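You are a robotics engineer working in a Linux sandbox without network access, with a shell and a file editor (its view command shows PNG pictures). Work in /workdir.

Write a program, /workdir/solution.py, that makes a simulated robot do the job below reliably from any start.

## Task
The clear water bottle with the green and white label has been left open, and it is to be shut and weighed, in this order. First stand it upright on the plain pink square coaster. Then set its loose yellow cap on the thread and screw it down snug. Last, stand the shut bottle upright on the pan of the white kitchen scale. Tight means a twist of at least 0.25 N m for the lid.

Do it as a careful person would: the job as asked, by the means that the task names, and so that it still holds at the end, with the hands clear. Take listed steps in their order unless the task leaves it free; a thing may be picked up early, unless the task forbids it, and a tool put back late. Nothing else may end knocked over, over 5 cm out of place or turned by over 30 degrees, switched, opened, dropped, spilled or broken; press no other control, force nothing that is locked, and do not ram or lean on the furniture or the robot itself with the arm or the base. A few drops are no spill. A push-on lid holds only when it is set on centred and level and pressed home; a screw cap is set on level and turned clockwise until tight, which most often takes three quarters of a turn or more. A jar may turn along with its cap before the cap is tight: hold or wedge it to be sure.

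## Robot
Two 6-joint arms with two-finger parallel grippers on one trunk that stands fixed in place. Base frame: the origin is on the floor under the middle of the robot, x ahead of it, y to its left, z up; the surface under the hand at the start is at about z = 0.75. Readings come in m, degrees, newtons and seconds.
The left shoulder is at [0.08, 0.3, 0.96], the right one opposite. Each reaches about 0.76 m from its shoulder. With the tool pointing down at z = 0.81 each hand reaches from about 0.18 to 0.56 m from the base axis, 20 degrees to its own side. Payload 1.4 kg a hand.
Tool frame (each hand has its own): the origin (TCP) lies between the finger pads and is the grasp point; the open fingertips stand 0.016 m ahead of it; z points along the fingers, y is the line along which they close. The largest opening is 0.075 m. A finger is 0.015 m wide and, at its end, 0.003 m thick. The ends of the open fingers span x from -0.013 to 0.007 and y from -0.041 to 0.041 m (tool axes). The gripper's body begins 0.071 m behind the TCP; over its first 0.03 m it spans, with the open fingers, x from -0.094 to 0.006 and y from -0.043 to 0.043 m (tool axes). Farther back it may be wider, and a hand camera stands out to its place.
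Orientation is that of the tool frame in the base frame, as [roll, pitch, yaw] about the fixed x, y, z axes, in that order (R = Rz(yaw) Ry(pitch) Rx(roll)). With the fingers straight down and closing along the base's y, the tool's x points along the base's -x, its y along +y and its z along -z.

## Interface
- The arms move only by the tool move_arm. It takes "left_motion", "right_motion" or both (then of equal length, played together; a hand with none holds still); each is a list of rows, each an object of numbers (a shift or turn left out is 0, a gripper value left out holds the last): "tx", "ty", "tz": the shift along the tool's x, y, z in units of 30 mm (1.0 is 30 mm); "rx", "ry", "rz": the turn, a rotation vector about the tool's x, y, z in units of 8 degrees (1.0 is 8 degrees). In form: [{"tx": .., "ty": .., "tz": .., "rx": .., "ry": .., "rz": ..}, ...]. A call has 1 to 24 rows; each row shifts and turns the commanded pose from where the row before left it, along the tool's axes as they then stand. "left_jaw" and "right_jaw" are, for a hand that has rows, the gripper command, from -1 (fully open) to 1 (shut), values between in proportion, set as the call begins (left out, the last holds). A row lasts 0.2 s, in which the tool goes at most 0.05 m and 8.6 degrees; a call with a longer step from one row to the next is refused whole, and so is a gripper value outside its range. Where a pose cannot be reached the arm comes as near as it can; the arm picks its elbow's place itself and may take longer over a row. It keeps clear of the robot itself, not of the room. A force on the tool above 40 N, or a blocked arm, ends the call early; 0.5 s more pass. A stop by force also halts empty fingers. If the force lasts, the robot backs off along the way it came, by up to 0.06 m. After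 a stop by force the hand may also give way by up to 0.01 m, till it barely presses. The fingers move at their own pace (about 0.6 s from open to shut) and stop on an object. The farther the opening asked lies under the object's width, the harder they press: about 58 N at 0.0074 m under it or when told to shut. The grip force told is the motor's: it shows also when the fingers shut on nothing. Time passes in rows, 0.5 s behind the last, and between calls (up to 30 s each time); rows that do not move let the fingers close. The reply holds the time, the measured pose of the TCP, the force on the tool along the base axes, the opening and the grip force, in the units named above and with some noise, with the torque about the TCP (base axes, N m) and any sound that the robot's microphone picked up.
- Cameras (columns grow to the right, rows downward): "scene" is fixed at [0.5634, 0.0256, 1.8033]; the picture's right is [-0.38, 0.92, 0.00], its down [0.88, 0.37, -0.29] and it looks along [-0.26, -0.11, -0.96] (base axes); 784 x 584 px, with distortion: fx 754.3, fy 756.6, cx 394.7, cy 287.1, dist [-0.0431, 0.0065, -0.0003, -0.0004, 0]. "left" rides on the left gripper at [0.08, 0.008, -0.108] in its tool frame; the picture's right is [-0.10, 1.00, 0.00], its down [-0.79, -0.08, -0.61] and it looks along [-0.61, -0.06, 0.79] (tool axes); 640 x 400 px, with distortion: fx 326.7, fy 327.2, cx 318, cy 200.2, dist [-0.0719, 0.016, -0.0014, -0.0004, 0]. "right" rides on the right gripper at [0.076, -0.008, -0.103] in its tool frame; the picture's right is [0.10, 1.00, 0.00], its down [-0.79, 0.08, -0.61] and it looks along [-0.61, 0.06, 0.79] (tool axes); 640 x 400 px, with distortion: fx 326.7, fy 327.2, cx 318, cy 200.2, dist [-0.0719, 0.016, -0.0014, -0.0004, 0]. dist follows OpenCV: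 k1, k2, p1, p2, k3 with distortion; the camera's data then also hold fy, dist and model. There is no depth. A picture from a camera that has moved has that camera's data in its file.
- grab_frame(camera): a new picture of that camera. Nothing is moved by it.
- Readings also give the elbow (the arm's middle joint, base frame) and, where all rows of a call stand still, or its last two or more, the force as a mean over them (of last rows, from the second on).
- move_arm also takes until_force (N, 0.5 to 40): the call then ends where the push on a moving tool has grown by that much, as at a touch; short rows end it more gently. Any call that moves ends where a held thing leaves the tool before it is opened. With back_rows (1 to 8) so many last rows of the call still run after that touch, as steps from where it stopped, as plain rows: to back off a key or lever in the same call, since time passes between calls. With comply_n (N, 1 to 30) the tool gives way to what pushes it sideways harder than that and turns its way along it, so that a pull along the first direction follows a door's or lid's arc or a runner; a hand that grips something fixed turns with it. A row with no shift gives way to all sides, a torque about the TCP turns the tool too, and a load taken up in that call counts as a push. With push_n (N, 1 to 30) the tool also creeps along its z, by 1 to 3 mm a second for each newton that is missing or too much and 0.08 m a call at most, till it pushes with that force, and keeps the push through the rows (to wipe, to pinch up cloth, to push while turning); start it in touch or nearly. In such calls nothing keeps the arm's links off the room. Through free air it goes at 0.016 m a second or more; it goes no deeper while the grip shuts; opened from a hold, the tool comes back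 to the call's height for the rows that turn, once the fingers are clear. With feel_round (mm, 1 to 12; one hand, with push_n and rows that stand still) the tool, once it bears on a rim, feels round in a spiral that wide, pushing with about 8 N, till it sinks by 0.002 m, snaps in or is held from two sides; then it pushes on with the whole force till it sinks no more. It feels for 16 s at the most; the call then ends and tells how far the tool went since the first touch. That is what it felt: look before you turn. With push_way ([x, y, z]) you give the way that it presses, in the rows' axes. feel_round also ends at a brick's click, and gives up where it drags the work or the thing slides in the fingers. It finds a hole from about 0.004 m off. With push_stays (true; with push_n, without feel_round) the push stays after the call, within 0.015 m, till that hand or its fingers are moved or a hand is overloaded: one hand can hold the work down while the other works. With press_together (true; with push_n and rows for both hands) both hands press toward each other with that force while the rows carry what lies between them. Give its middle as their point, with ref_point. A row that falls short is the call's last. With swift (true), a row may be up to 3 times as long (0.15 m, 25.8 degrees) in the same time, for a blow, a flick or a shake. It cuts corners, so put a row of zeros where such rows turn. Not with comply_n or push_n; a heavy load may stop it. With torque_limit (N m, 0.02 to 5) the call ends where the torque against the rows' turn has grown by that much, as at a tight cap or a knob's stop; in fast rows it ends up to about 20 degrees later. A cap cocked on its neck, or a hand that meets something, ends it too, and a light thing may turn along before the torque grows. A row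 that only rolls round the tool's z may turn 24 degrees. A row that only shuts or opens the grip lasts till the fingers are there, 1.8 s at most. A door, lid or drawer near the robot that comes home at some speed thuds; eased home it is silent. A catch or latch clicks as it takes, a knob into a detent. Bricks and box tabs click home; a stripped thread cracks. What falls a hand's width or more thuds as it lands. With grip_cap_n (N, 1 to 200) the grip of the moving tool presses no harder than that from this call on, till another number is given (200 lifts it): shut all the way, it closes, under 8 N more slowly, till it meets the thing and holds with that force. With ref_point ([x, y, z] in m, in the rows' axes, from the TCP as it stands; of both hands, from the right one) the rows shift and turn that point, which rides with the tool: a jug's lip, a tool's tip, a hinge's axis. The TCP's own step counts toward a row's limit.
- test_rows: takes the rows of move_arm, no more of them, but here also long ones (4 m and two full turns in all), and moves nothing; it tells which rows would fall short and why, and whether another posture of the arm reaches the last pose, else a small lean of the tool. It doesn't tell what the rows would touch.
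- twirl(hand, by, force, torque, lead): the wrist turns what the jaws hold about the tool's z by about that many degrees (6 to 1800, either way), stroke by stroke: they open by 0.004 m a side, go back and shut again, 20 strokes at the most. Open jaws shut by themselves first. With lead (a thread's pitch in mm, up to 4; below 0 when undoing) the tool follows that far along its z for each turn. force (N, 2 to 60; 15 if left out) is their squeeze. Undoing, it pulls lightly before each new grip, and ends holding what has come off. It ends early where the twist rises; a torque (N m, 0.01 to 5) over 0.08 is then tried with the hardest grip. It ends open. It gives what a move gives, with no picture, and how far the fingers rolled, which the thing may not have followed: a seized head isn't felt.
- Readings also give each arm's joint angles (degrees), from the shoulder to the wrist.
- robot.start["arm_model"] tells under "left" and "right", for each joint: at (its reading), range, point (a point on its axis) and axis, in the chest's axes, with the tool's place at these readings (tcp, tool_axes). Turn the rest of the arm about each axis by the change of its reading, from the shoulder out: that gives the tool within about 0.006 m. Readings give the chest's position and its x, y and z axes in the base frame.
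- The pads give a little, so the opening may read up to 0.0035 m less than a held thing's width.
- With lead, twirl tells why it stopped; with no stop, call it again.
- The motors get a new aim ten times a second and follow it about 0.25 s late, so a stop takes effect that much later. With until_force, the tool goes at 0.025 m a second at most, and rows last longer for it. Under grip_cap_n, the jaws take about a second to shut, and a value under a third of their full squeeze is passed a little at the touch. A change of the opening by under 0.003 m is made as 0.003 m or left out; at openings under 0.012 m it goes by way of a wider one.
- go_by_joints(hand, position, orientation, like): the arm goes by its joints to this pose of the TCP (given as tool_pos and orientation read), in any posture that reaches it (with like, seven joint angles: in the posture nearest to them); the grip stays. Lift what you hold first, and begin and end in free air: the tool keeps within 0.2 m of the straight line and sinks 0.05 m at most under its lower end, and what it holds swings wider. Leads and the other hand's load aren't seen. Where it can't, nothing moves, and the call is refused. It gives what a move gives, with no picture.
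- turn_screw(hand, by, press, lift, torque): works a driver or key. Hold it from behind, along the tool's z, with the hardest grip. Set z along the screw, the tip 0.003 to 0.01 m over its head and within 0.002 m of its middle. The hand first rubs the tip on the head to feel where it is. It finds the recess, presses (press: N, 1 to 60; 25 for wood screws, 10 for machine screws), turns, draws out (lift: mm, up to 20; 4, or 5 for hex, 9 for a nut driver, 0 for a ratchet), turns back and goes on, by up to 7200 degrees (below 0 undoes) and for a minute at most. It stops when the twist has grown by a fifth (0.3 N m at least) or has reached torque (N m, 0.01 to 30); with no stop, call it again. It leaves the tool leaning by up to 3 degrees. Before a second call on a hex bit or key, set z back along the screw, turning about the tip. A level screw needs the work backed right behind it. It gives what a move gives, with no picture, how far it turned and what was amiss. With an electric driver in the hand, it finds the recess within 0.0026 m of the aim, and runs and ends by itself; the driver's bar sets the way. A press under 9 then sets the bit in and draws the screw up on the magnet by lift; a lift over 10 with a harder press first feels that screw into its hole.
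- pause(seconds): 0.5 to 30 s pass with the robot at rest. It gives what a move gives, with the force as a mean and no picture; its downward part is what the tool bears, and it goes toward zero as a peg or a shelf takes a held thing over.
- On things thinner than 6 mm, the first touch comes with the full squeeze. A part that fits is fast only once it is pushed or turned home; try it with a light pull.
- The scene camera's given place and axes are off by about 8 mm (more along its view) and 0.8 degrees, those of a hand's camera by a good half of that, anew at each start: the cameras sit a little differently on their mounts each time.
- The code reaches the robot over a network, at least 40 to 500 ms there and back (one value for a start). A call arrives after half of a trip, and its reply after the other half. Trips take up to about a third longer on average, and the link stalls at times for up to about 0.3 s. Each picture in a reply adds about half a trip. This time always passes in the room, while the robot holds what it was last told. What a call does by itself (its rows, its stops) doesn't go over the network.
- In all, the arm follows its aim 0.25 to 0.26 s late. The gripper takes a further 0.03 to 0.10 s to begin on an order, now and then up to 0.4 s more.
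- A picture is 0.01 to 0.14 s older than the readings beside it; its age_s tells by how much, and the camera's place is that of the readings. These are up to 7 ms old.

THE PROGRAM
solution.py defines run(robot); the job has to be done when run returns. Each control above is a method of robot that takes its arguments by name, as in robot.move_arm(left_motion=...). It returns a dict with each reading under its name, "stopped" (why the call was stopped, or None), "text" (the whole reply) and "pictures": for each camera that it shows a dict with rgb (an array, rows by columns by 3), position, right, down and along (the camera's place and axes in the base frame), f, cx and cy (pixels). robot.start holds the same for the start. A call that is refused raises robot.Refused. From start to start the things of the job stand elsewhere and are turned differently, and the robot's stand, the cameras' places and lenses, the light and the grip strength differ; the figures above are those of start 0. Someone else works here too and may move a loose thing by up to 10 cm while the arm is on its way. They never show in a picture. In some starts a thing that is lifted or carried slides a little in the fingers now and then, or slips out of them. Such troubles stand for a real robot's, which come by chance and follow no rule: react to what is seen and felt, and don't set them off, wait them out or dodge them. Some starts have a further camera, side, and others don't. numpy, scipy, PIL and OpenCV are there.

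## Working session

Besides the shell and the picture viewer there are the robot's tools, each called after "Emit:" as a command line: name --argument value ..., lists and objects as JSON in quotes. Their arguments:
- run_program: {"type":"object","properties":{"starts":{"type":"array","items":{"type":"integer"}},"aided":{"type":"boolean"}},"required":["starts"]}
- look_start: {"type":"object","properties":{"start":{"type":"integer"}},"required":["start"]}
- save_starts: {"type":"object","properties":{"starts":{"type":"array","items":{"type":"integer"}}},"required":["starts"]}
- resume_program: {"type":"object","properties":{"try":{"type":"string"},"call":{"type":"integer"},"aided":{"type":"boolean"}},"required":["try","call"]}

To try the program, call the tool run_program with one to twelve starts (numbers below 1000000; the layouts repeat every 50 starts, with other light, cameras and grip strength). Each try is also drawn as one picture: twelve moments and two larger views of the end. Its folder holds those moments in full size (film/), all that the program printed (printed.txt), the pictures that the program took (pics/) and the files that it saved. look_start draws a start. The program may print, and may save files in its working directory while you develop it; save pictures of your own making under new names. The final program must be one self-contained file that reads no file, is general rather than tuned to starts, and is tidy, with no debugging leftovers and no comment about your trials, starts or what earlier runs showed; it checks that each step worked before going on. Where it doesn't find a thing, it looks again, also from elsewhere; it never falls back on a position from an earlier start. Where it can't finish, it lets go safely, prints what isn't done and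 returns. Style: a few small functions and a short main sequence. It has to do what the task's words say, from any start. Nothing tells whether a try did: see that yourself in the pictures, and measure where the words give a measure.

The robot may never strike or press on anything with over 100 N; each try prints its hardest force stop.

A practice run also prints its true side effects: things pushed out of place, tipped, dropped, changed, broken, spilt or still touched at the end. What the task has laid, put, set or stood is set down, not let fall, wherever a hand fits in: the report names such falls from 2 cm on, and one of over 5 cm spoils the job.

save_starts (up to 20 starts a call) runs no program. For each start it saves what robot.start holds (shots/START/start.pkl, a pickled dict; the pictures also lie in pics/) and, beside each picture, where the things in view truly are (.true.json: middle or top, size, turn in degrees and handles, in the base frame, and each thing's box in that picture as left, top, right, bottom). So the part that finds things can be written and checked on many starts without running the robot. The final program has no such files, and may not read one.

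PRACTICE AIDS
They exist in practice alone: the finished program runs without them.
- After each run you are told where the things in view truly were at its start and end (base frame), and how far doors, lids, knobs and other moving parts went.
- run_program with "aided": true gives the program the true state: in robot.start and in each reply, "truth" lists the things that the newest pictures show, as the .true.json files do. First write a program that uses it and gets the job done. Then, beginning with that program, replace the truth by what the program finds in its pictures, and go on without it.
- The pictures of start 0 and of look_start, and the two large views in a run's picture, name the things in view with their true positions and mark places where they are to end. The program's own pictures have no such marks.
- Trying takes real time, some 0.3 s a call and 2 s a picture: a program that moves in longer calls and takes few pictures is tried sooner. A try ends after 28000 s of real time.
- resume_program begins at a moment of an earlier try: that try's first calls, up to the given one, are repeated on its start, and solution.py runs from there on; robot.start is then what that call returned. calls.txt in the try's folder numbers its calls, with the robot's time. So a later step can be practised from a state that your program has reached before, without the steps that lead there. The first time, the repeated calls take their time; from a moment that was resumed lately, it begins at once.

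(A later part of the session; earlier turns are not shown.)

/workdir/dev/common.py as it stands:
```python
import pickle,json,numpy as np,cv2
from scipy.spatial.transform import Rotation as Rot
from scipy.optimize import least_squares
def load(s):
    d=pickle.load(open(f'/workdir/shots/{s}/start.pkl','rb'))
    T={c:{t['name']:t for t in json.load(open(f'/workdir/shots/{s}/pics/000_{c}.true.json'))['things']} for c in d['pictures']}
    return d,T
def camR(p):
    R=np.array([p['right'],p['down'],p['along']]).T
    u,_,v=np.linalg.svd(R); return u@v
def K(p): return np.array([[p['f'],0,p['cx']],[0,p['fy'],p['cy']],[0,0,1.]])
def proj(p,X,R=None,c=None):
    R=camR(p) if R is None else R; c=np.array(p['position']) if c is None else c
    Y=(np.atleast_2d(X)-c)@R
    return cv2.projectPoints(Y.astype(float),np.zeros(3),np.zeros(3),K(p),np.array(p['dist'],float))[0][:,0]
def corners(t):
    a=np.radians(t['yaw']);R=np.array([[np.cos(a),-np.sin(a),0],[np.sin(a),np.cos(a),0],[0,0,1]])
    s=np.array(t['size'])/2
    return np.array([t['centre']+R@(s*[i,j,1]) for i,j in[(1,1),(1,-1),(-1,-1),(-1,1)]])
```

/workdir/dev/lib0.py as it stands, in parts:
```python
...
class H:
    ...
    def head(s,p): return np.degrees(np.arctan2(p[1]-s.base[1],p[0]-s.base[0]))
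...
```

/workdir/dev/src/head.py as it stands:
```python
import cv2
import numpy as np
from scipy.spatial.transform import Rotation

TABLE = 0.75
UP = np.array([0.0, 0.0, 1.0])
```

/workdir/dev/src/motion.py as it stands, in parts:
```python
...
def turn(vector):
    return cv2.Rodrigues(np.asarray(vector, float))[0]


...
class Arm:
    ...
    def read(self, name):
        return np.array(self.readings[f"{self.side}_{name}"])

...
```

```bash
cd /workdir; python3 - <<E
import pickle,glob,numpy as np
np.set_printoptions(precision=2,suppress=True,linewidth=200)
L=[l for f in glob.glob('runs/013*/log.pkl') for l in pickle.load(open(f,'rb'))]
lag=np.array([l['qc']-l['qm'] for l in L]);tau=np.array([l['J'].T@l['F'] for l in L])
for j in range(6): 
    a=np.polyfit(lag[:,j],tau[:,j],1);print(j,a,np.std(tau[:,j]-np.polyval(a,lag[:,j])).round(3),'|lag|',np.degrees(np.abs(lag[:,j]).mean()).round(2))
E
cd dev; cat > data.py <<'E'
import pickle,glob,numpy as np,cv2,re,json
np.set_printoptions(precision=1,suppress=True,linewidth=220)
def shots(tags=None,pat='01[12]'):
    for f in sorted(glob.glob(f'/workdir/runs/{pat}_*/data.pkl')):
        s=int(re.search(r'start(\d+)',f).group(1))
        for sh in pickle.load(open(f,'rb'))['shots']:
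            if tags is None or sh['tag'] in tags:
                sh['pic']['rgb']=cv2.imdecode(sh['pic']['png'],1);sh['start']=s
                sh['T']={t['name']:t for t in sh['rd']['truth']}
                yield sh
def starts(cams=('scene','side')):
    for s in range(40):
        d=pickle.load(open(f'/workdir/shots/{s}/start.pkl','rb'));T={}
        for c in d['pictures']: T.update({t['name']:t for t in json.load(open(f'/workdir/shots/{s}/pics/000_{c}.true.json'))['things']})
        for c in cams:
            if c in d['pictures']: yield dict(start=s,tag='start',cam=c,pic=d['pictures'][c],T=T,rd=d)
E
python3 - <<E
from data import *
sh=next(shots(['cap_near']));print(sh['rd']['truth'][:3])
ims=[]
for sh in shots(['bottle_near','bottle_far']):
    i=sh['pic']['rgb'][::-1,::-1,::-1]
    ims.append(i[40:400,220:420])
rows=[np.hstack(ims[k:k+7]) for k in(0,7,14)]
cv2.imwrite('/tmp/m.png',np.vstack(rows))
E
```

```text
0 [-31.57  -0.08] 0.32 |lag| 0.26
1 [45.95 -0.24] 0.652 |lag| 0.39
2 [-56.22  -1.3 ] 1.478 |lag| 0.45
3 [30.9  -0.74] 1.08 |lag| 0.35
4 [10.14  0.02] 0.11 |lag| 0.27
5 [-8.67 -0.01] 0.064 |lag| 0.29
[{'name': 'water bottle', 'centre': [0.532, -0.047, 0.856], 'size': [0.064, 0.064, 0.213], 'yaw': -176.0, 'tilt': 0, 'foot_top_z': [0.75, 0.963]}, {'name': 'pink pulp coaster', 'centre': [0.388, 0.084, 0.751], 'size': [0.09, 0.09, 0.002], 'yaw': -73.0, 'tilt': 0, 'foot_top_z': [0.75, 0.752]}, {'name': 'kitchen scale pan', 'top': [0.448, -0.239, 0.768], 'size': [0.146, 0.14], 'yaw': -90.0}]
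```

View /tmp/m.png

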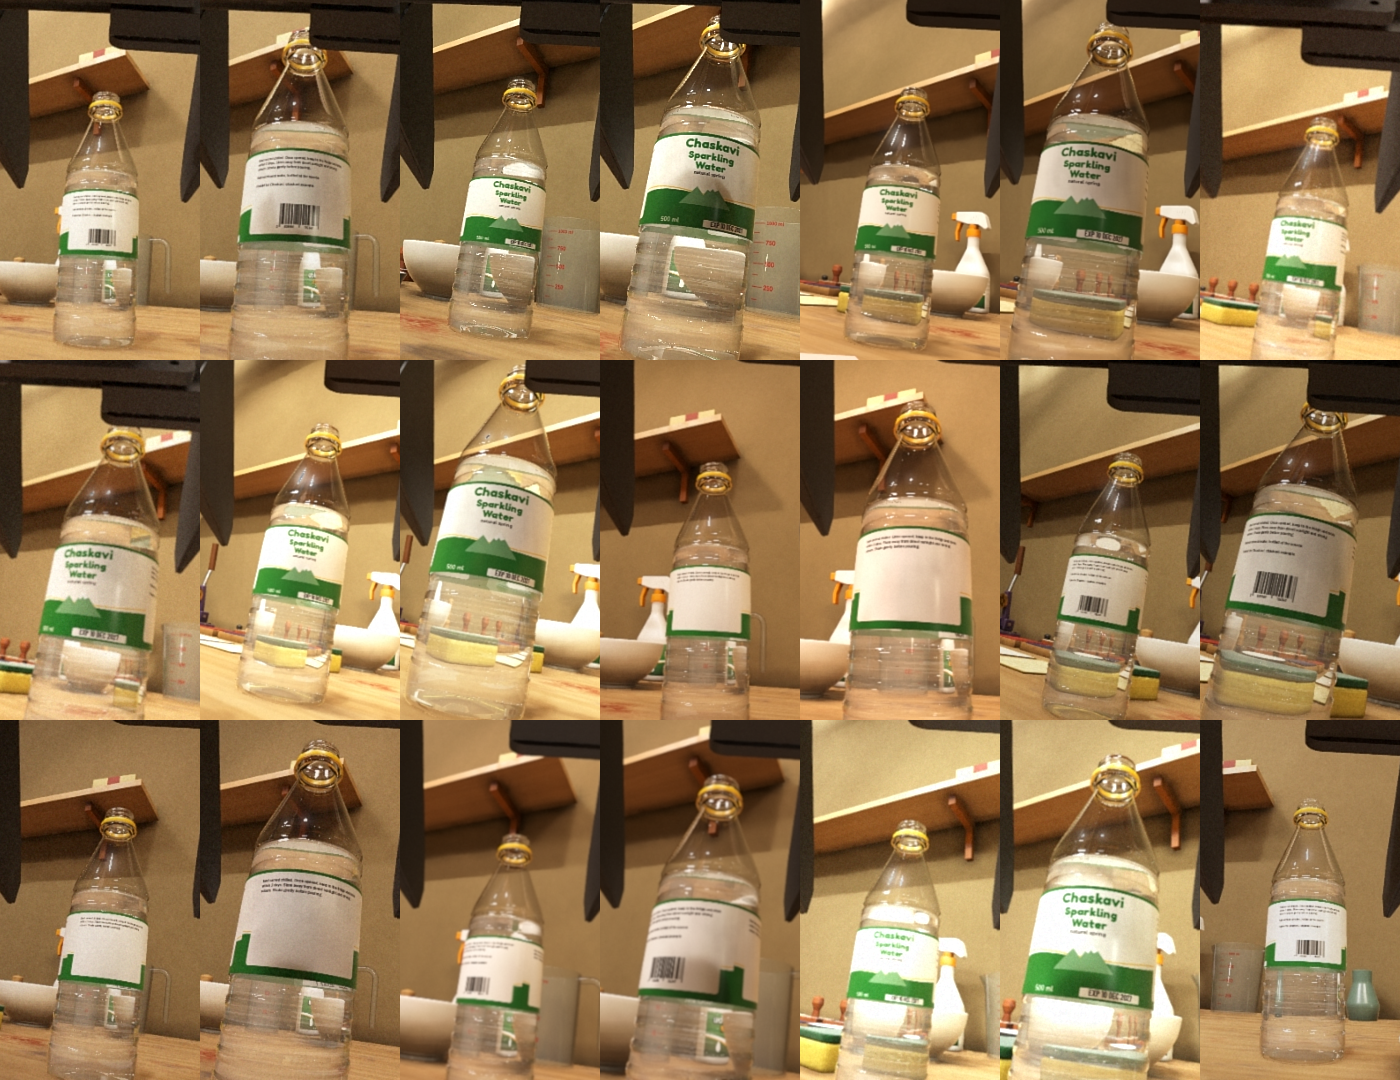

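```bash
cd /workdir/dev; cat > e5.py <<'E'
from data import *
from common import proj
def ch(rgb):
    r,g,b=cv2.split(rgb.astype(np.float32));t=r+g+b+60
    return (g-b)/t*3,(g-r)/t*4+.5,b/(r+40)
ims=[]
for sh in shots(['park']):
    if sh['cam']!='scene' or sh['start'] not in(1,2,6,13,19,27,32,37): continue
    p=sh['pic'];u=proj(p,sh['T']['water bottle']['centre'])[0];v=proj(p,sh['T']['pink pulp coaster']['centre'])[0];c=((u+v)/2).astype(int)
    x0=np.clip(c[0]-110,0,784-220);y0=np.clip(c[1]-85,0,584-170);rgb=p['rgb'][y0:y0+170,x0:x0+220]
    row=[rgb[...,::-1]]+[cv2.cvtColor(np.clip(c*255,0,255).astype(np.uint8),cv2.COLOR_GRAY2BGR) for c in ch(rgb)]
    ims.append(np.hstack(row))
cv2.imwrite('/tmp/m.png',np.hstack([np.vstack(ims[:4]),np.vstack(ims[4:8])]))
E
python3 e5.py
```

```text
(no output)
```

View /tmp/m.png

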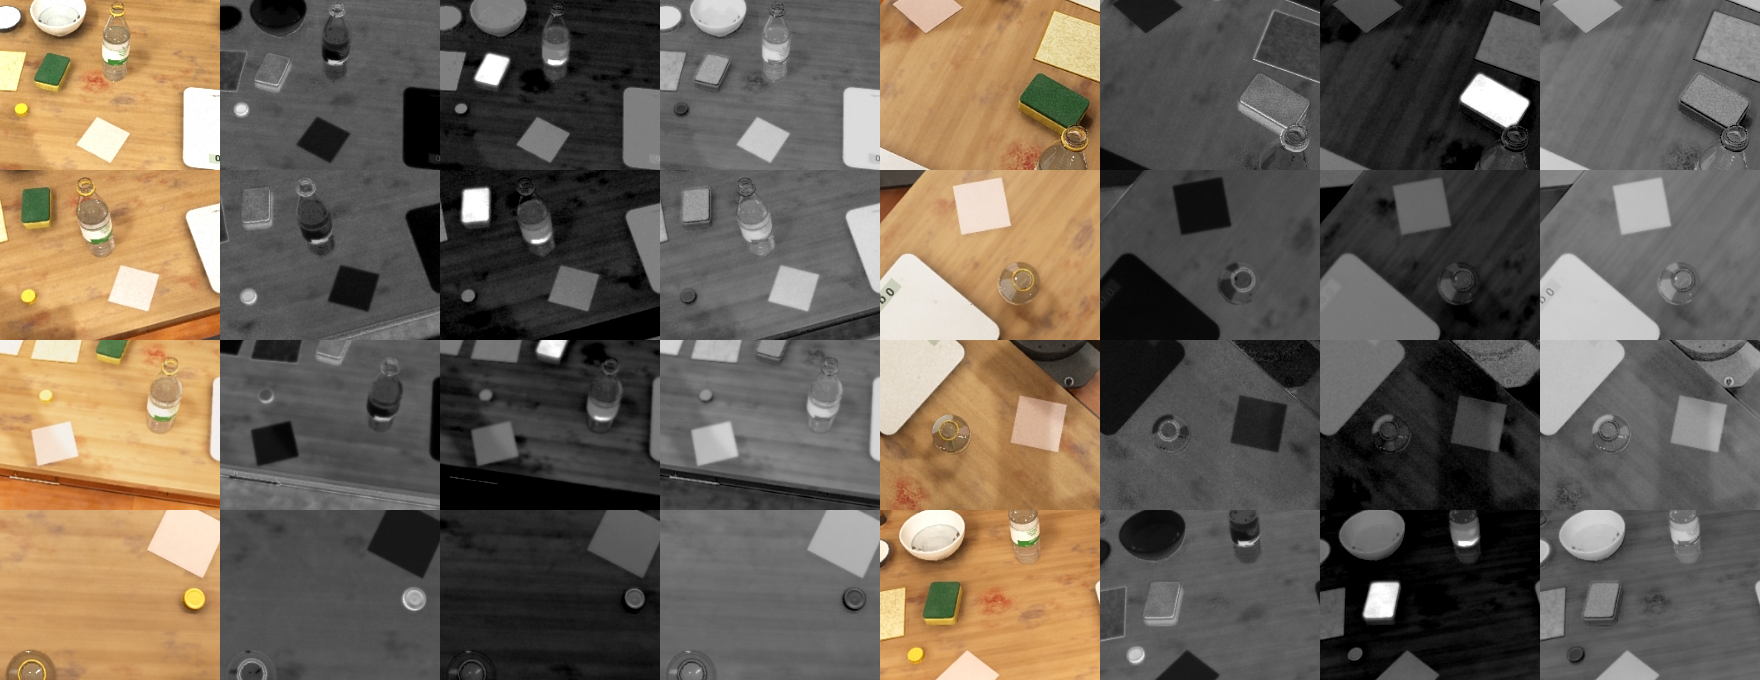

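```bash
cd /workdir/dev; cat > src/vision.py <<'E'


LABEL_LOW, LABEL_HIGH, BODY_RADIUS = 0.070, 0.130, 0.032
RING_HEIGHT, RING_RADIUS, RING_HALF = 0.197, 0.0165, 0.0018
CAP_RADIUS, CAP_HALF = 0.016, 0.0065
GRIP_HEIGHT = 0.105
RANDOM = np.random.default_rng(0)


class View:
    """A picture as colour contrasts, in which outlines of known shapes are matched."""

    def __init__(self, picture, shift=0.0):
        K = np.array([[picture["f"], 0, picture["cx"]], [0, picture.get("fy", picture["f"]), picture["cy"]], [0, 0, 1]])
        rgb = cv2.undistort(np.float32(picture["rgb"]), K, np.array(picture.get("dist", [0] * 5), float))
        r, g, b = cv2.split(cv2.GaussianBlur(rgb, (0, 0), 0.7))
        total = r + g + b + 60
        self.channels = {"yellow": (g - b + 0.7 * (g - r)) / total / 0.11, "green": (g - r) / total / 0.10,
                         "pale": b / (r + 40) / 0.2, "dark": -np.log(total) / 0.6}
        self.position = np.array(picture["position"]) + shift
        self.project = K @ np.array([picture["right"], picture["down"], picture["along"]])
        self.focal = picture["f"]

    def score(self, shape, poses, width):
        """Poses are rows of x, y, z, yaw, lean x, lean y; round shapes are turned to face the camera."""
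        rays = poses[:, :3] - self.position
        yaw = poses[:, 3] if shape in (coaster_shape, scale_shape) else np.arctan2(-rays[:, 1], -rays[:, 0])
        up = np.c_[poses[:, 4:], np.ones(len(poses))]
        up /= np.linalg.norm(up, axis=1)[:, None]
        side = np.cross(up, np.c_[np.cos(yaw), np.sin(yaw), 0 * yaw])
        frames = np.float32(self.project @ np.stack([np.cross(side, up), side, up, rays], axis=2))
        middle = rays.mean(axis=0)
        marks = []
        for channel, inner, outer in shape(width, -middle[2] / np.linalg.norm(middle)):
            points = np.float32(np.c_[np.vstack([inner, outer]), np.ones(2 * len(inner))])
            u, v, depth = (frames.reshape(-1, 4) @ points.T).reshape(len(poses), 3, -1).transpose(1, 0, 2)
            depth = np.maximum(depth, 1e-3)
            values = cv2.remap(self.channels[channel], u / depth, v / depth, cv2.INTER_LINEAR, borderValue=np.nan)
            marks.append(np.nan_to_num(np.tanh(np.subtract(*np.hsplit(values, 2)))).mean(axis=1))
        return 0.6 * np.mean(marks, axis=0) + 0.4 * np.min(marks, axis=0)

    def refine(self, shape, pose, spread):
        """Cross-entropy search around a pose, with ever finer probes."""
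        pixel = np.linalg.norm(pose[:3] - self.position) / self.focal
        poses = pose + spread * RANDOM.normal(size=(400, 6))
        for width in np.r_[np.geomspace(max(0.8 * spread[0], 2 * pixel), 2 * pixel, 8), [2 * pixel] * 6]:
            scores = self.score(shape, poses, width)
            best = poses[np.argsort(-scores)[:50]]
            pose = best.mean(axis=0)
            poses = pose + RANDOM.normal(size=(400, 50)) @ (best - pose) / 6
        return pose, self.score(shape, pose[None], 2 * pixel)[0]

    def search(self, shape, centre, reach, lean):
        """Best match within a box around the centre: its pose and its score."""
        yaw = np.pi * (shape in (coaster_shape, scale_shape))
        poses = np.r_[centre, 0, 0, 0] + RANDOM.uniform(-1, 1, (self.TRIES, 6)) * np.r_[reach, yaw, 0, 0]
        width = self.WIDTH[shape.__name__]
        scores = np.concatenate([self.score(shape, part, width) for part in np.array_split(poses, self.TRIES // 10000)])
        found = []
        for _ in range(4):
            pose = poses[scores.argmax()]
            scores[np.linalg.norm(poses[:, :3] - pose[:3], axis=1) < 0.04] = -1
            found.append(self.refine(shape, pose, np.r_[width, width, min(width, reach[2] / 2), yaw / 20, lean, lean]))
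        return max(found, key=lambda match: match[1])
    TRIES=60000
    WIDTH=dict(cap_shape=.006,bottle_shape=.006,label_shape=.006,coaster_shape=.01,scale_shape=.016,ring_shape=.004)


def arc(radius, z, start, end, count):
    angles = np.radians(np.linspace(start, end, count))
    return np.c_[radius * np.cos(angles), radius * np.sin(angles), z + 0 * angles]


def across(points, sine):
    """Outward directions at points of a level circle, square to a view that looks down by that sine."""
    normals = points * [sine, 1, 0]
    normals = points[:, :1] * [sine, 0, -np.sqrt(1 - sine ** 2)] + points * [0, abs(sine), 0]
    return normals / np.linalg.norm(normals, axis=1)[:, None]


def cap_shape(width, sine):
    low = -np.sign(sine) * CAP_HALF
    near, far = arc(CAP_RADIUS, low, -80, 80, 12), arc(CAP_RADIUS, -low, 100, 260, 12)
    flip = [1, 1, 1] if sine > 0 else [-1, 1, -1]
    edges = [(points, across(points, sine) * flip) for points in (near, far)]
    edges += [(np.linspace([0, s * CAP_RADIUS, low], [0, s * CAP_RADIUS, -low], 6), np.array([0, s, 0])) for s in (-1, 1)]
    return [("yellow", points - width * out, points + width * out) for points, out in edges]


def ring_shape(width, sine):
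    """The yellow band under the neck: a ridge along its near side, and its two ends."""
    band = arc(RING_RADIUS, 0, -75, 75, 11)
    out = across(band, sine) * (width + RING_HALF)
    ends = np.vstack([arc(RING_RADIUS, 0, -105, -75, 3), arc(RING_RADIUS, 0, 75, 105, 3)])
    wide = np.sign(ends) * [0, 1, 0]
    inset = min(width, 0.0015)
    return [("yellow", np.vstack([band, band]), np.vstack([band + out, band - out])),
            ("yellow", ends - inset * wide, ends + width * wide)]


def label_shape(width, sine):
    """Green bottom band, thin green top line, and the white between them."""
    low, high = LABEL_LOW - GRIP_HEIGHT, LABEL_HIGH - GRIP_HEIGHT
    rim = lambda z: arc(BODY_RADIUS, z, -70, 70, 12)
    sides = lambda radius, z0, z1: np.vstack([np.linspace([0.005, s * radius, z0], [0.005, s * radius, z1], 5) for s in (-1, 1)])
    line = max(width, 0.002) + 0.001
    return [("green", rim(low + min(width, 0.004)), rim(low - width)),
            ("green", np.vstack([rim(high), rim(high)]), np.vstack([rim(high - line), rim(high + line)])),
            ("green", sides(BODY_RADIUS - width, low + 0.002, low + 0.006), sides(BODY_RADIUS + width, low + 0.002, low + 0.006)),
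            ("pale", sides(BODY_RADIUS - width, low + 0.025, high - 0.005), sides(BODY_RADIUS + width, low + 0.025, high - 0.005))]


def bottle_shape(width, sine):
    rise = (RING_HEIGHT - GRIP_HEIGHT) * UP
    return label_shape(width, sine) + [(c, inner + rise, outer + rise) for c, inner, outer in ring_shape(width, sine)]


def box_edges(half_x, half_y, corner, width):
    along = np.linspace(-1, 1, 7)[:, None]
    edges = [(s * half_x * np.eye(3)[0] + along * [0, half_y - corner, 0], s * np.eye(3)[0]) for s in (-1, 1)]
    edges += [(s * half_y * np.eye(3)[1] + along * [half_x - corner, 0, 0], s * np.eye(3)[1]) for s in (-1, 1)]
    return [("pale", points - width * out, points + width * out) for points, out in edges]


def coaster_shape(width, sine):
    return box_edges(0.045, 0.045, 0.008, width)


def scale_shape(width, sine):
    """The outline of the white top, with the dark button at the display's end."""
    button = np.array([-0.086, -0.055, 0])
    return box_edges(0.11, 0.085, 0.025, width) + [("dark", button + arc(0.006, 0, 0, 315, 8), button + arc(0.016, 0, 0, 315, 8))]
E
cat > vt.py <<'E'
from data import *
import time,sys
exec(open('src/head.py').read()+open('src/motion.py').read()+open('src/vision.py').read())
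NAMES=dict(cap=('lid',.7565),bottle=('water bottle',.855),label=('water bottle',.855),coaster=('pink pulp coaster',.752),scale=('kitchen scale',.768))
def true(sh,k):
    n,z=NAMES[k]
    return np.r_[sh['T'][n]['centre'][:2],z] if n in sh['T'] else None
def draw(sh,view,shape,pose,size=200,zoom=None):
    p=sh['pic'];K=np.array([[p['f'],0,p['cx']],[0,p['fy'],p['cy']],[0,0,1]])
    im=cv2.undistort(p['rgb'],K,np.array(p['dist'],float))[...,::-1].copy()
    ray=pose[:3]-view.position;yaw=pose[3] if shape in(coaster_shape,scale_shape) else np.arctan2(-ray[1],-ray[0])
    up=np.r_[pose[4:],1];up/=np.linalg.norm(up);side=np.cross(up,[np.cos(yaw),np.sin(yaw),0]);F=view.project@np.c_[np.cross(side,up),side,up,ray]
    G=shape(2*np.linalg.norm(ray)/view.focal,-ray[2]/np.linalg.norm(ray))
    pr=lambda X:(lambda y:y[:,:2]/y[:,2:])(np.c_[X,np.ones(len(X))]@F.T)
    a,b=pr(np.vstack([g[1] for g in G])),pr(np.vstack([g[2] for g in G]))
    c=(b.min(0)+b.max(0))/2;z=zoom or size/(np.ptp(b,axis=0).max()*1.4+6);f=-1 if sh['cam'] in('left','right') else 1
    M=np.array([[f*z,0,size/2-f*z*c[0]],[0,f*z,size/2-f*z*c[1]]]);o=cv2.warpAffine(im,M,(size,size))
    for P,col in((a,(255,0,0)),(b,(0,0,255))):
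        for q in P@M[:,:2].T+M[:,2]:
            if np.isfinite(q).all() and np.abs(q).max()<1e4: cv2.circle(o,tuple(int(round(x*8)) for x in q),8,col,-1,cv2.LINE_AA,3)
    cv2.putText(o,f"{sh['start']} {sh['cam'][:2]} {sh['tag'][-4:]}",(2,12),0,.4,(255,255,255),1)
    return o
def sheet(ims,cols=7,name='/tmp/m.png'):
    ims=list(ims)+[ims[0]*0]*(-len(ims)%cols);cv2.imwrite(name,np.vstack([np.hstack(ims[i:i+cols]) for i in range(0,len(ims),cols)]))
E
cat > e6.py <<'E'
from vt import *
ims=[]
for sh in shots(['bottle_far','bottle_near']):
    v=View(sh['pic']);t=true(sh,'bottle');t0=time.time()
    pose,s=v.search(bottle_shape,t,[.04,.04,.03],.04)
    h=np.arctan2(*(t-v.position)[1::-1]);M=turn([0,0,-h])
    print(sh['start'],sh['tag'],'%.2f'%s,M@(pose[:3]-t)*1e3,np.degrees(M[:2,:2]@pose[4:]),'%.1fs'%(time.time()-t0));ims.append(draw(sh,v,bottle_shape,pose,300))
sheet(ims[:15],5)
E
python3 e6.py
```

```text
0 bottle_far 0.32 [ 2.2  7.7 17.5] [-6.   2.3] 0.2s
0 bottle_near 0.35 [10.9  5.7 16.8] [-7.1  2.4] 0.2s
1 bottle_far 0.25 [22.4  5.3 31.8] [-6.9  2.4] 0.2s
1 bottle_near 0.29 [ 5.4  3.8 26.1] [-3.4 -2.8] 0.2s
13 bottle_far 0.31 [-1.5  6.  20.1] [-6.8 -1.3] 0.2s
13 bottle_near 0.24 [13.1 11.3 15. ] [2.  2.7] 0.2s
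16 bottle_far 0.30 [ -2.4  -2.7 -10.2] [-1.1 -3. ] 0.2s
16 bottle_near 0.30 [14.8 -0.2 -3.3] [-3.4 -2.9] 0.2s
19 bottle_far 0.30 [-7.4  3.5 26.3] [-10.2  -5.4] 0.2s
19 bottle_near 0.33 [ 0.6  7.4 28.9] [-8.3 -5.6] 0.2s
2 bottle_far 0.28 [-12.9  -3.1  -2.5] [-2.6  3.1] 0.2s
2 bottle_near 0.38 [-4.4 -4.8 -0.2] [-4.5  2.9] 0.2s
22 bottle_far 0.28 [-0.5  2.8  4. ] [ 0.  -4.9] 0.2s
22 bottle_near 0.27 [-7.4  7.1  1.5] [-1.6 -4.9] 0.2s
25 bottle_far 0.34 [-25.   -0.5   6.9] [-4.  -1.8] 0.2s
25 bottle_near 0.38 [-14.7   1.6   6.2] [-6.1 -1.6] 0.2s
27 bottle_far 0.25 [59.5  8.3 -6.2] [-1.2  1.8] 0.2s
27 bottle_near 0.30 [-1.3 -0.9 -5.5] [-2.6 -1.3] 0.2s
3 bottle_far 0.23 [-23.4   2.7  -7.9] [-3.7 -1.2] 0.2s
3 bottle_near 0.33 [-6.8  3.3 -0.3] [-5.9 -2.3] 0.2s
32 bottle_far 0.33 [-12.5   1.8  19.8] [-6.5  2.5] 0.2s
32 bottle_near 0.28 [-2.5  4.  14.3] [-3.4  2.9] 0.2s
37 bottle_far 0.31 [-4.6  1.8 12.5] [-4.1  0.9] 0.2s
37 bottle_near 0.29 [ 4.3 -0.2 12.4] [-5.4  1.1] 0.2s
6 bottle_far 0.31 [ 9.9  0.6 23.6] [-8.1  2.5] 0.2s
6 bottle_near 0.35 [13.7  3.4 21.1] [-8.9  1.9] 0.2s
8 bottle_far 0.33 [-26.5   0.8  14.9] [-5.1 -0.8] 0.2s
8 bottle_near 0.29 [-19.2   7.4  12.7] [-6.1 -1.3] 0.2s
```

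View /tmp/m.png

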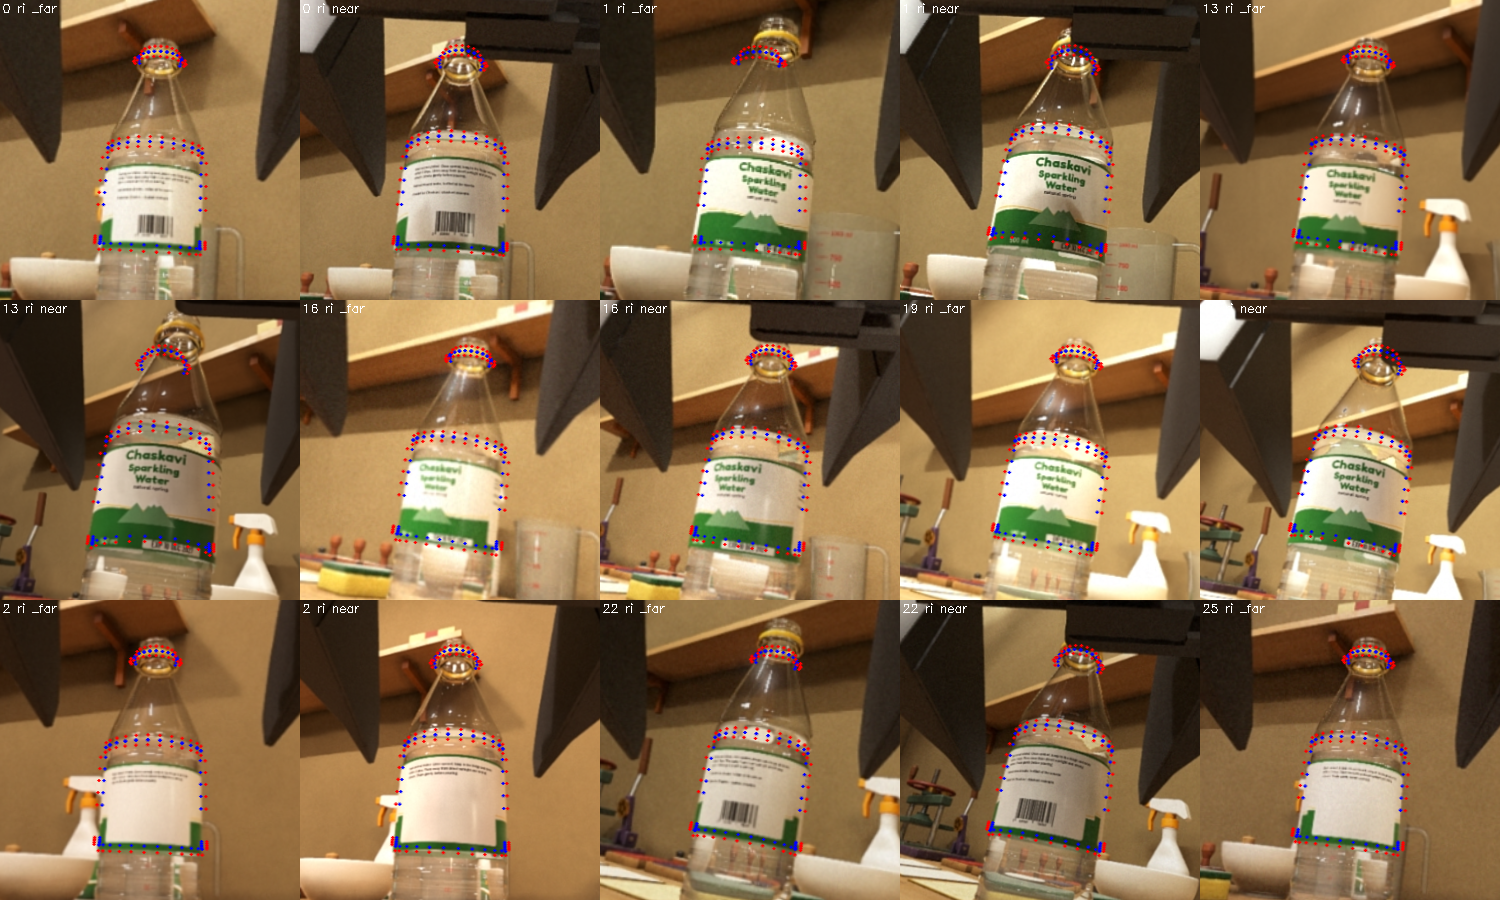

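```bash
cd /workdir/dev; cat > e7.py <<'E'
from vt import *
import vt
G=vt.__dict__
G['LABEL_HIGH']=.121
S=[(sh,View(sh['pic'])) for sh in shots(['bottle_far','bottle_near'])]
P=[v.search(bottle_shape,true(sh,'bottle')+[0,0,.01],[.03,.03,.03],.05)[0] for sh,v in S]
def total():
    R=[v.refine(bottle_shape,p,np.array([.001,.001,.001,0,.015,.015])) for (sh,v),p in zip(S,P)]
    return np.mean([r[1] for r in R]),R
for it in range(2):
  for name,vals in [('LABEL_HIGH',[-.002,-.001,0,.001,.002]),('RING_HEIGHT',[-.003,-.0015,0,.0015,.003]),('RING_RADIUS',[-.001,-.0005,0,.0005]),('BODY_RADIUS',[-.001,-.0005,0,.0005,.001])]:
    b=G[name];r=[]
    for d in vals: G[name]=b+d;r.append(total()[0])
    G[name]=b+vals[int(np.argmax(r))];print(name,round(G[name],4),np.round(r,3).tolist())
    P=[r[0] for r in total()[1]]
E=[]
for (sh,v),(pose,s) in zip(S,total()[1]):
    t=true(sh,'bottle');h=np.arctan2(*(t-v.position)[1::-1]);M=turn([0,0,-h]);E.append(np.r_[s*100,M@(pose[:3]-t)*1e3,np.degrees(M[:2,:2]@pose[4:])])
E=np.array(E);print(np.c_[E[0::2],E[1::2]]);print(E[0::2].mean(0),E[1::2].mean(0))
sheet([draw(sh,v,bottle_shape,p,300) for (sh,v),p in list(zip(S,P))[:10]],5)
E
python3 e7.py
```

```text
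LABEL_HIGH 0.119 [0.35199999809265137, 0.35199999809265137, 0.34200000762939453, 0.328000009059906, 0.31299999356269836]
RING_HEIGHT 0.2 [0.3490000069141388, 0.35199999809265137, 0.3540000021457672, 0.3540000021457672, 0.3779999911785126]
RING_RADIUS 0.016 [0.3700000047683716, 0.37299999594688416, 0.3700000047683716, 0.3619999885559082]
BODY_RADIUS 0.0315 [0.3700000047683716, 0.37299999594688416, 0.37299999594688416, 0.36899998784065247, 0.3630000054836273]
LABEL_HIGH 0.119 [0.36399999260902405, 0.36800000071525574, 0.3720000088214874, 0.3659999966621399, 0.35499998927116394]
RING_HEIGHT 0.203 [0.3709999918937683, 0.37299999594688416, 0.3720000088214874, 0.3700000047683716, 0.38100001215934753]
RING_RADIUS 0.016 [0.367000013589859, 0.375, 0.38100001215934753, 0.3799999952316284]
BODY_RADIUS 0.032 [0.3720000088214874, 0.3779999911785126, 0.38100001215934753, 0.38100001215934753, 0.3779999911785126]
[[ 55.7  14.1   7.8  18.6  -7.6   2.7  38.6  15.5   6.   13.8  -0.3   2.6]
 [ 27.7  -0.2   2.5  30.   -3.   -2.6  38.5   1.1   3.6  21.   -6.3  -3.1]
 [ 23.8  -0.2   6.5  20.4  -1.2  -1.4  25.4  12.1  11.7  13.6   4.4   2.9]
 [ 44.9  10.3  -2.9 -10.3  -3.   -3.   45.   12.5   0.9  -9.2  -2.1  -3.3]
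 [ 26.2  -4.4   4.   30.   -2.1  -5.3  24.1   6.7  10.9  23.5   3.3   0.2]
 [ 51.7   2.3  -3.1  -0.7  -6.4   3.   49.3  -1.2  -4.9  -1.   -3.1   2.9]
 [ 56.   -3.5   2.7   6.7  -7.3  -5.5  33.3  -1.9   7.9   2.5  -1.7  -5.7]
 [ 34.   -9.9  -0.5   6.    0.8  -1.9  46.5 -12.2   1.6   4.8  -3.8  -1.8]
 [ 24.5   7.5   1.5 -10.6   4.8  -1.6  42.6   5.3  -0.1  -5.4  -3.1  -1.7]
 [ 27.5  -9.6   5.9  -9.6   2.8  -1.9  46.9 -11.3   3.4  -6.8  -3.2  -2.2]
 [ 33.    1.5   1.6  18.9  -1.1   2.7  47.3  -0.6   4.1  15.4  -6.    3.1]
 [ 50.4   8.5   1.8  14.   -6.6   1.2  38.7   9.4  -0.2  12.   -5.1   1.5]
 [ 27.2   6.7   1.2  20.7  -1.1   2.   43.9   6.6   3.2  12.6  -4.7   1.9]
 [ 30.9 -11.4   1.6  15.1  -1.2  -0.9  36.3 -14.    7.2  12.7  -5.7  -1.1]]
[36.7  0.8  2.2 10.7 -2.3 -0.9] [39.7  2.   4.   7.8 -2.7 -0.3]
```

View /tmp/m.png

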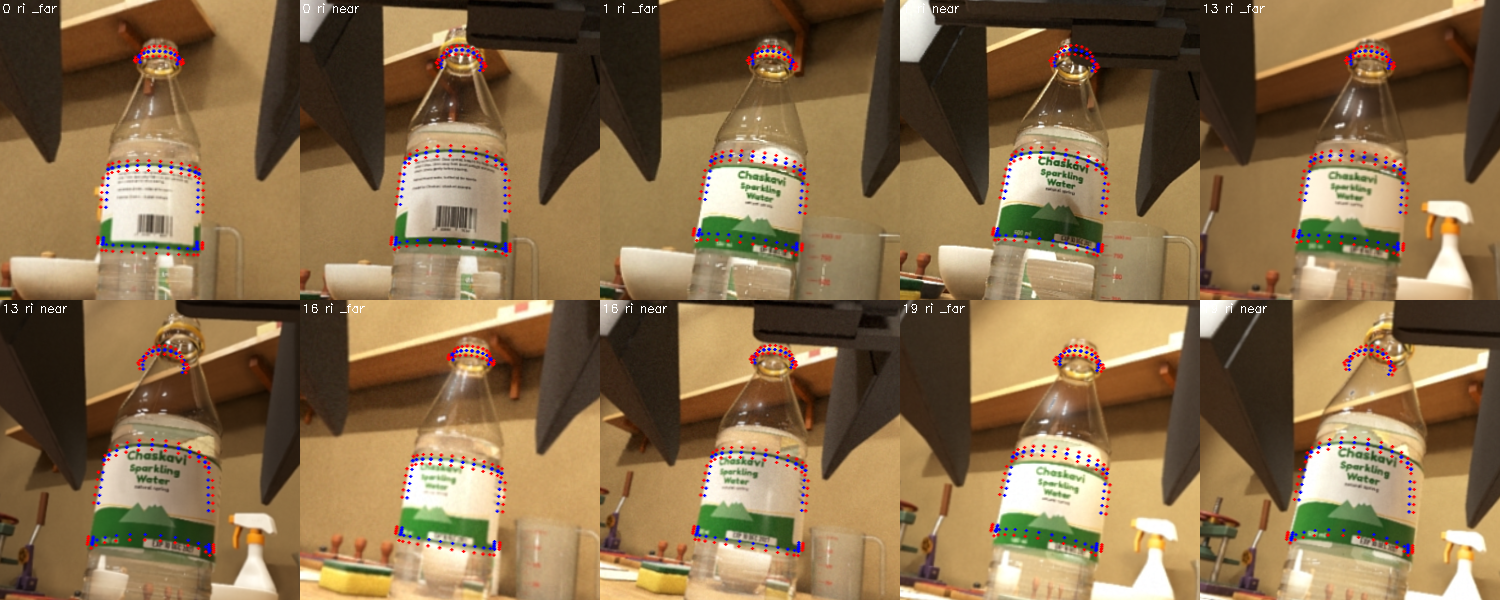

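```bash
cd /workdir/dev; python3 - <<'E'
s=open('src/vision.py').read()
s=s.replace("r, g, b = cv2.split(cv2.GaussianBlur(rgb, (0, 0), 0.7))","r, g, b = cv2.split(rgb)")
s=s.replace("        marks = []\n","        blur = round(max(0.8, 0.45 * width * self.focal / np.linalg.norm(middle)) * 3) / 3\n        marks = []\n")
s=s.replace("cv2.remap(self.channels[channel], u","cv2.remap(self.blurred(channel, blur), u")
s=s.replace("            marks.append(np.nan_to_num(np.tanh(np.subtract(*np.hsplit(values, 2)))).mean(axis=1))","            contrast = np.nan_to_num(np.subtract(*np.hsplit(values, 2)))\n            marks.append((contrast / (0.6 + np.abs(contrast))).mean(axis=1))")
s=s.replace("    def score(self","""    def blurred(self, channel, blur):
        if (channel, blur) not in self.channels:
            self.channels[channel, blur] = cv2.GaussianBlur(self.channels[channel], (0, 0), blur)
        return self.channels[channel, blur]

    def score(self""")
s=s.replace("0.070, 0.130, 0.032","0.070, 0.119, 0.032").replace("0.197, 0.0165, 0.0018","0.203, 0.0161, 0.0018")
s=s.replace("(best - pose) / 6","(best - pose) / 5.5").replace("2 * pixel, 8), [2 * pixel] * 6]","2 * pixel, 10), [2 * pixel] * 10]")
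open('src/vision.py','w').write(s)
E
cat > e8.py <<'E'
from vt import *
ims=[]
for sh in shots(['bottle_far','bottle_near']):
    v=View(sh['pic']);t=true(sh,'bottle')
    pose,s=v.search(bottle_shape,t+[0,0,.01],[.03,.03,.03],.07)
    h=np.arctan2(*(t-v.position)[1::-1]);M=turn([0,0,-h])
    print(sh['start'],'%.2f'%s,M@(pose[:3]-t)*1e3,np.degrees(M[:2,:2]@pose[4:]),end='\n' if sh['tag'][-4:]=='near' else ' | ')
    if sh['tag']=='bottle_far' and len(ims)<7:
        p=sh['pic'];K=np.array([[p['f'],0,p['cx']],[0,p['fy'],p['cy']],[0,0,1]]);im=cv2.undistort(p['rgb'],K,np.array(p['dist'],float))[...,::-1]
        ray=pose[:3]-v.position;yaw=np.arctan2(-ray[1],-ray[0]);up=np.r_[pose[4:],1];side=np.cross(up,[np.cos(yaw),np.sin(yaw),0]);F=v.project@np.c_[np.cross(side,up),side,up,ray]
        Z,Y=np.meshgrid(np.arange(.225,-.015,-.00025),np.arange(-.025,.025,.00025),indexing='ij')
        rad=np.interp(Z,[.14,.185],[.032,.016]);X=np.sqrt(np.maximum(rad**2-Y**2,0))
        q=np.stack([X,Y,Z-GRIP_HEIGHT,1+0*X],-1)@F.T;o=cv2.remap(im,np.float32(q[...,0]/q[...,2]),np.float32(q[...,1]/q[...,2]),cv2.INTER_CUBIC)
        for z in range(0,230,10): y=int((225-z)*4);cv2.line(o,(0,y),(12,y),(255,0,0));cv2.putText(o,str(z),(14,y+4),0,.35,(255,0,0))
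        ims.append(o)
cv2.imwrite('/tmp/m.png',np.hstack(ims))
E
python3 e8.py
```

```text
0 0.47 [14.9  7.9 18.8] [-7.7  2.6] | 0 0.38 [15.4  6.1 16. ] [-5.2  2.7]
1 0.45 [-1.5  2.7 24.3] [-7.4 -2.5] | 1 0.33 [ 0.7  3.7 20.7] [-6.  -2.9]
13 0.42 [-2.6  6.  14.2] [-5.5 -1.4] | 13 0.30 [ 2.2  8.7 12.8] [-6.4 -1.8]
16 0.38 [ 10.5  -2.8 -10.4] [-2.9 -3.1] | 16 0.40 [12.9  0.8 -9.1] [-2.4 -3.2]
19 0.41 [-3.6  4.  25.2] [-8.3 -5.2] | 19 0.23 [ 5.3  9.9 25.5] [-3.4 -0.1]
2 0.44 [ 3.  -3.2 -0.6] [-6.6  2.9] | 2 0.43 [-0.9 -5.  -1. ] [-3.1  3. ]
22 0.49 [-4.4  2.6  6.2] [-7.  -5.5] | 22 0.29 [-3.8  7.8  0.9] [ 0. -5.]
25 0.50 [-10.5  -0.6   8.8] [-6.7 -1.5] | 25 0.42 [-12.6   1.7   4.5] [-3.8 -1.7]
27 0.42 [ 2.2  1.8 -8.7] [-2.6 -1.4] | 27 0.39 [ 5.8 -0.  -5.3] [-3.1 -1.7]
3 0.46 [-11.5   5.6  -6.9] [-4.3 -1.9] | 3 0.41 [-11.2   3.4  -6.9] [-3.  -2.2]
32 0.47 [-0.2  1.8 21.4] [-8.6  3. ] | 32 0.42 [ 0.1  4.2 15.6] [-6.   3.3]
37 0.44 [ 9.3  1.9 14.1] [-6.8  1.2] | 37 0.35 [ 9.  -0.2 11.8] [-4.9  1.5]
6 0.45 [ 5.9  0.8 16.4] [-6.4  2. ] | 6 0.39 [ 8.   3.2 13.1] [-5.1  2. ]
8 0.44 [-14.1   1.5  16.5] [-6.9 -1.2] | 8 0.32 [-14.6   7.   12.3] [-5.4 -1. ]
```

View /tmp/m.png

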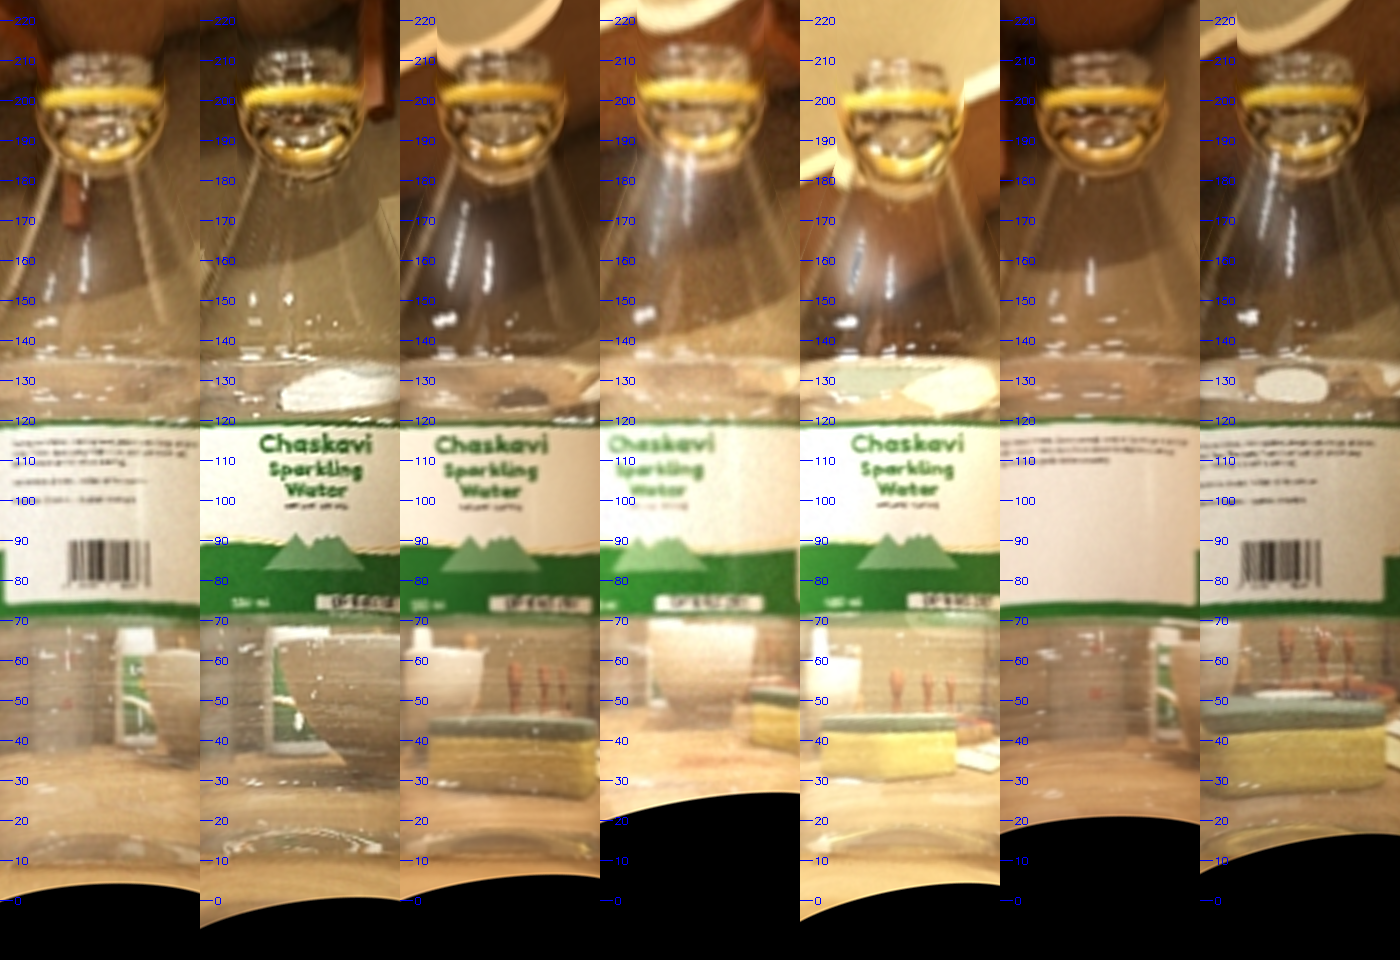

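```bash
cd /workdir/dev; cat > e9.py <<'E'
from vt import *
from common import proj
ims=[]
for sh in list(starts(['scene'])):
    if sh['pic']['position'][2]>1.6: continue
    v=View(sh['pic']);t=true(sh,'bottle');t[2]=.75
    # remove the camera's error with the cap and the coaster
    e=[]
    for k,shape in(('cap',cap_shape),('coaster',coaster_shape)):
        q=true(sh,k);pose,s=v.search(shape,q,[.03,.03,0],0);e.append(pose[:3]-q)
    if np.linalg.norm(e[0]-e[1])>.006: continue
    t=t+e[1];ray=t-v.position;yaw=np.arctan2(-ray[1],-ray[0])
    Z,Y=np.meshgrid(np.arange(.24,-.02,-.0004),np.arange(-.025,.025,.0004),indexing='ij')
    rad=np.interp(Z,[.14,.185],[.032,.016]);X=np.sqrt(np.maximum(rad**2-Y**2,0))
    P=np.stack([X,Y,Z],-1)@turn([0,0,yaw]).T+t;uv=proj(sh['pic'],P.reshape(-1,3)).reshape(*Z.shape,2).astype(np.float32)
    o=cv2.remap(sh['pic']['rgb'][...,::-1].copy(),uv[...,0],uv[...,1],cv2.INTER_CUBIC)
    for z in range(0,240,10): y=int((240-z)*2.5);cv2.line(o,(0,y),(8,y),(255,0,0));cv2.putText(o,str(z),(9,y+4),0,.3,(255,0,0))
    ims.append(o)
cv2.imwrite('/tmp/m.png',np.hstack(ims[:11]))
E
python3 e9.py
```

```text
(no output)
```

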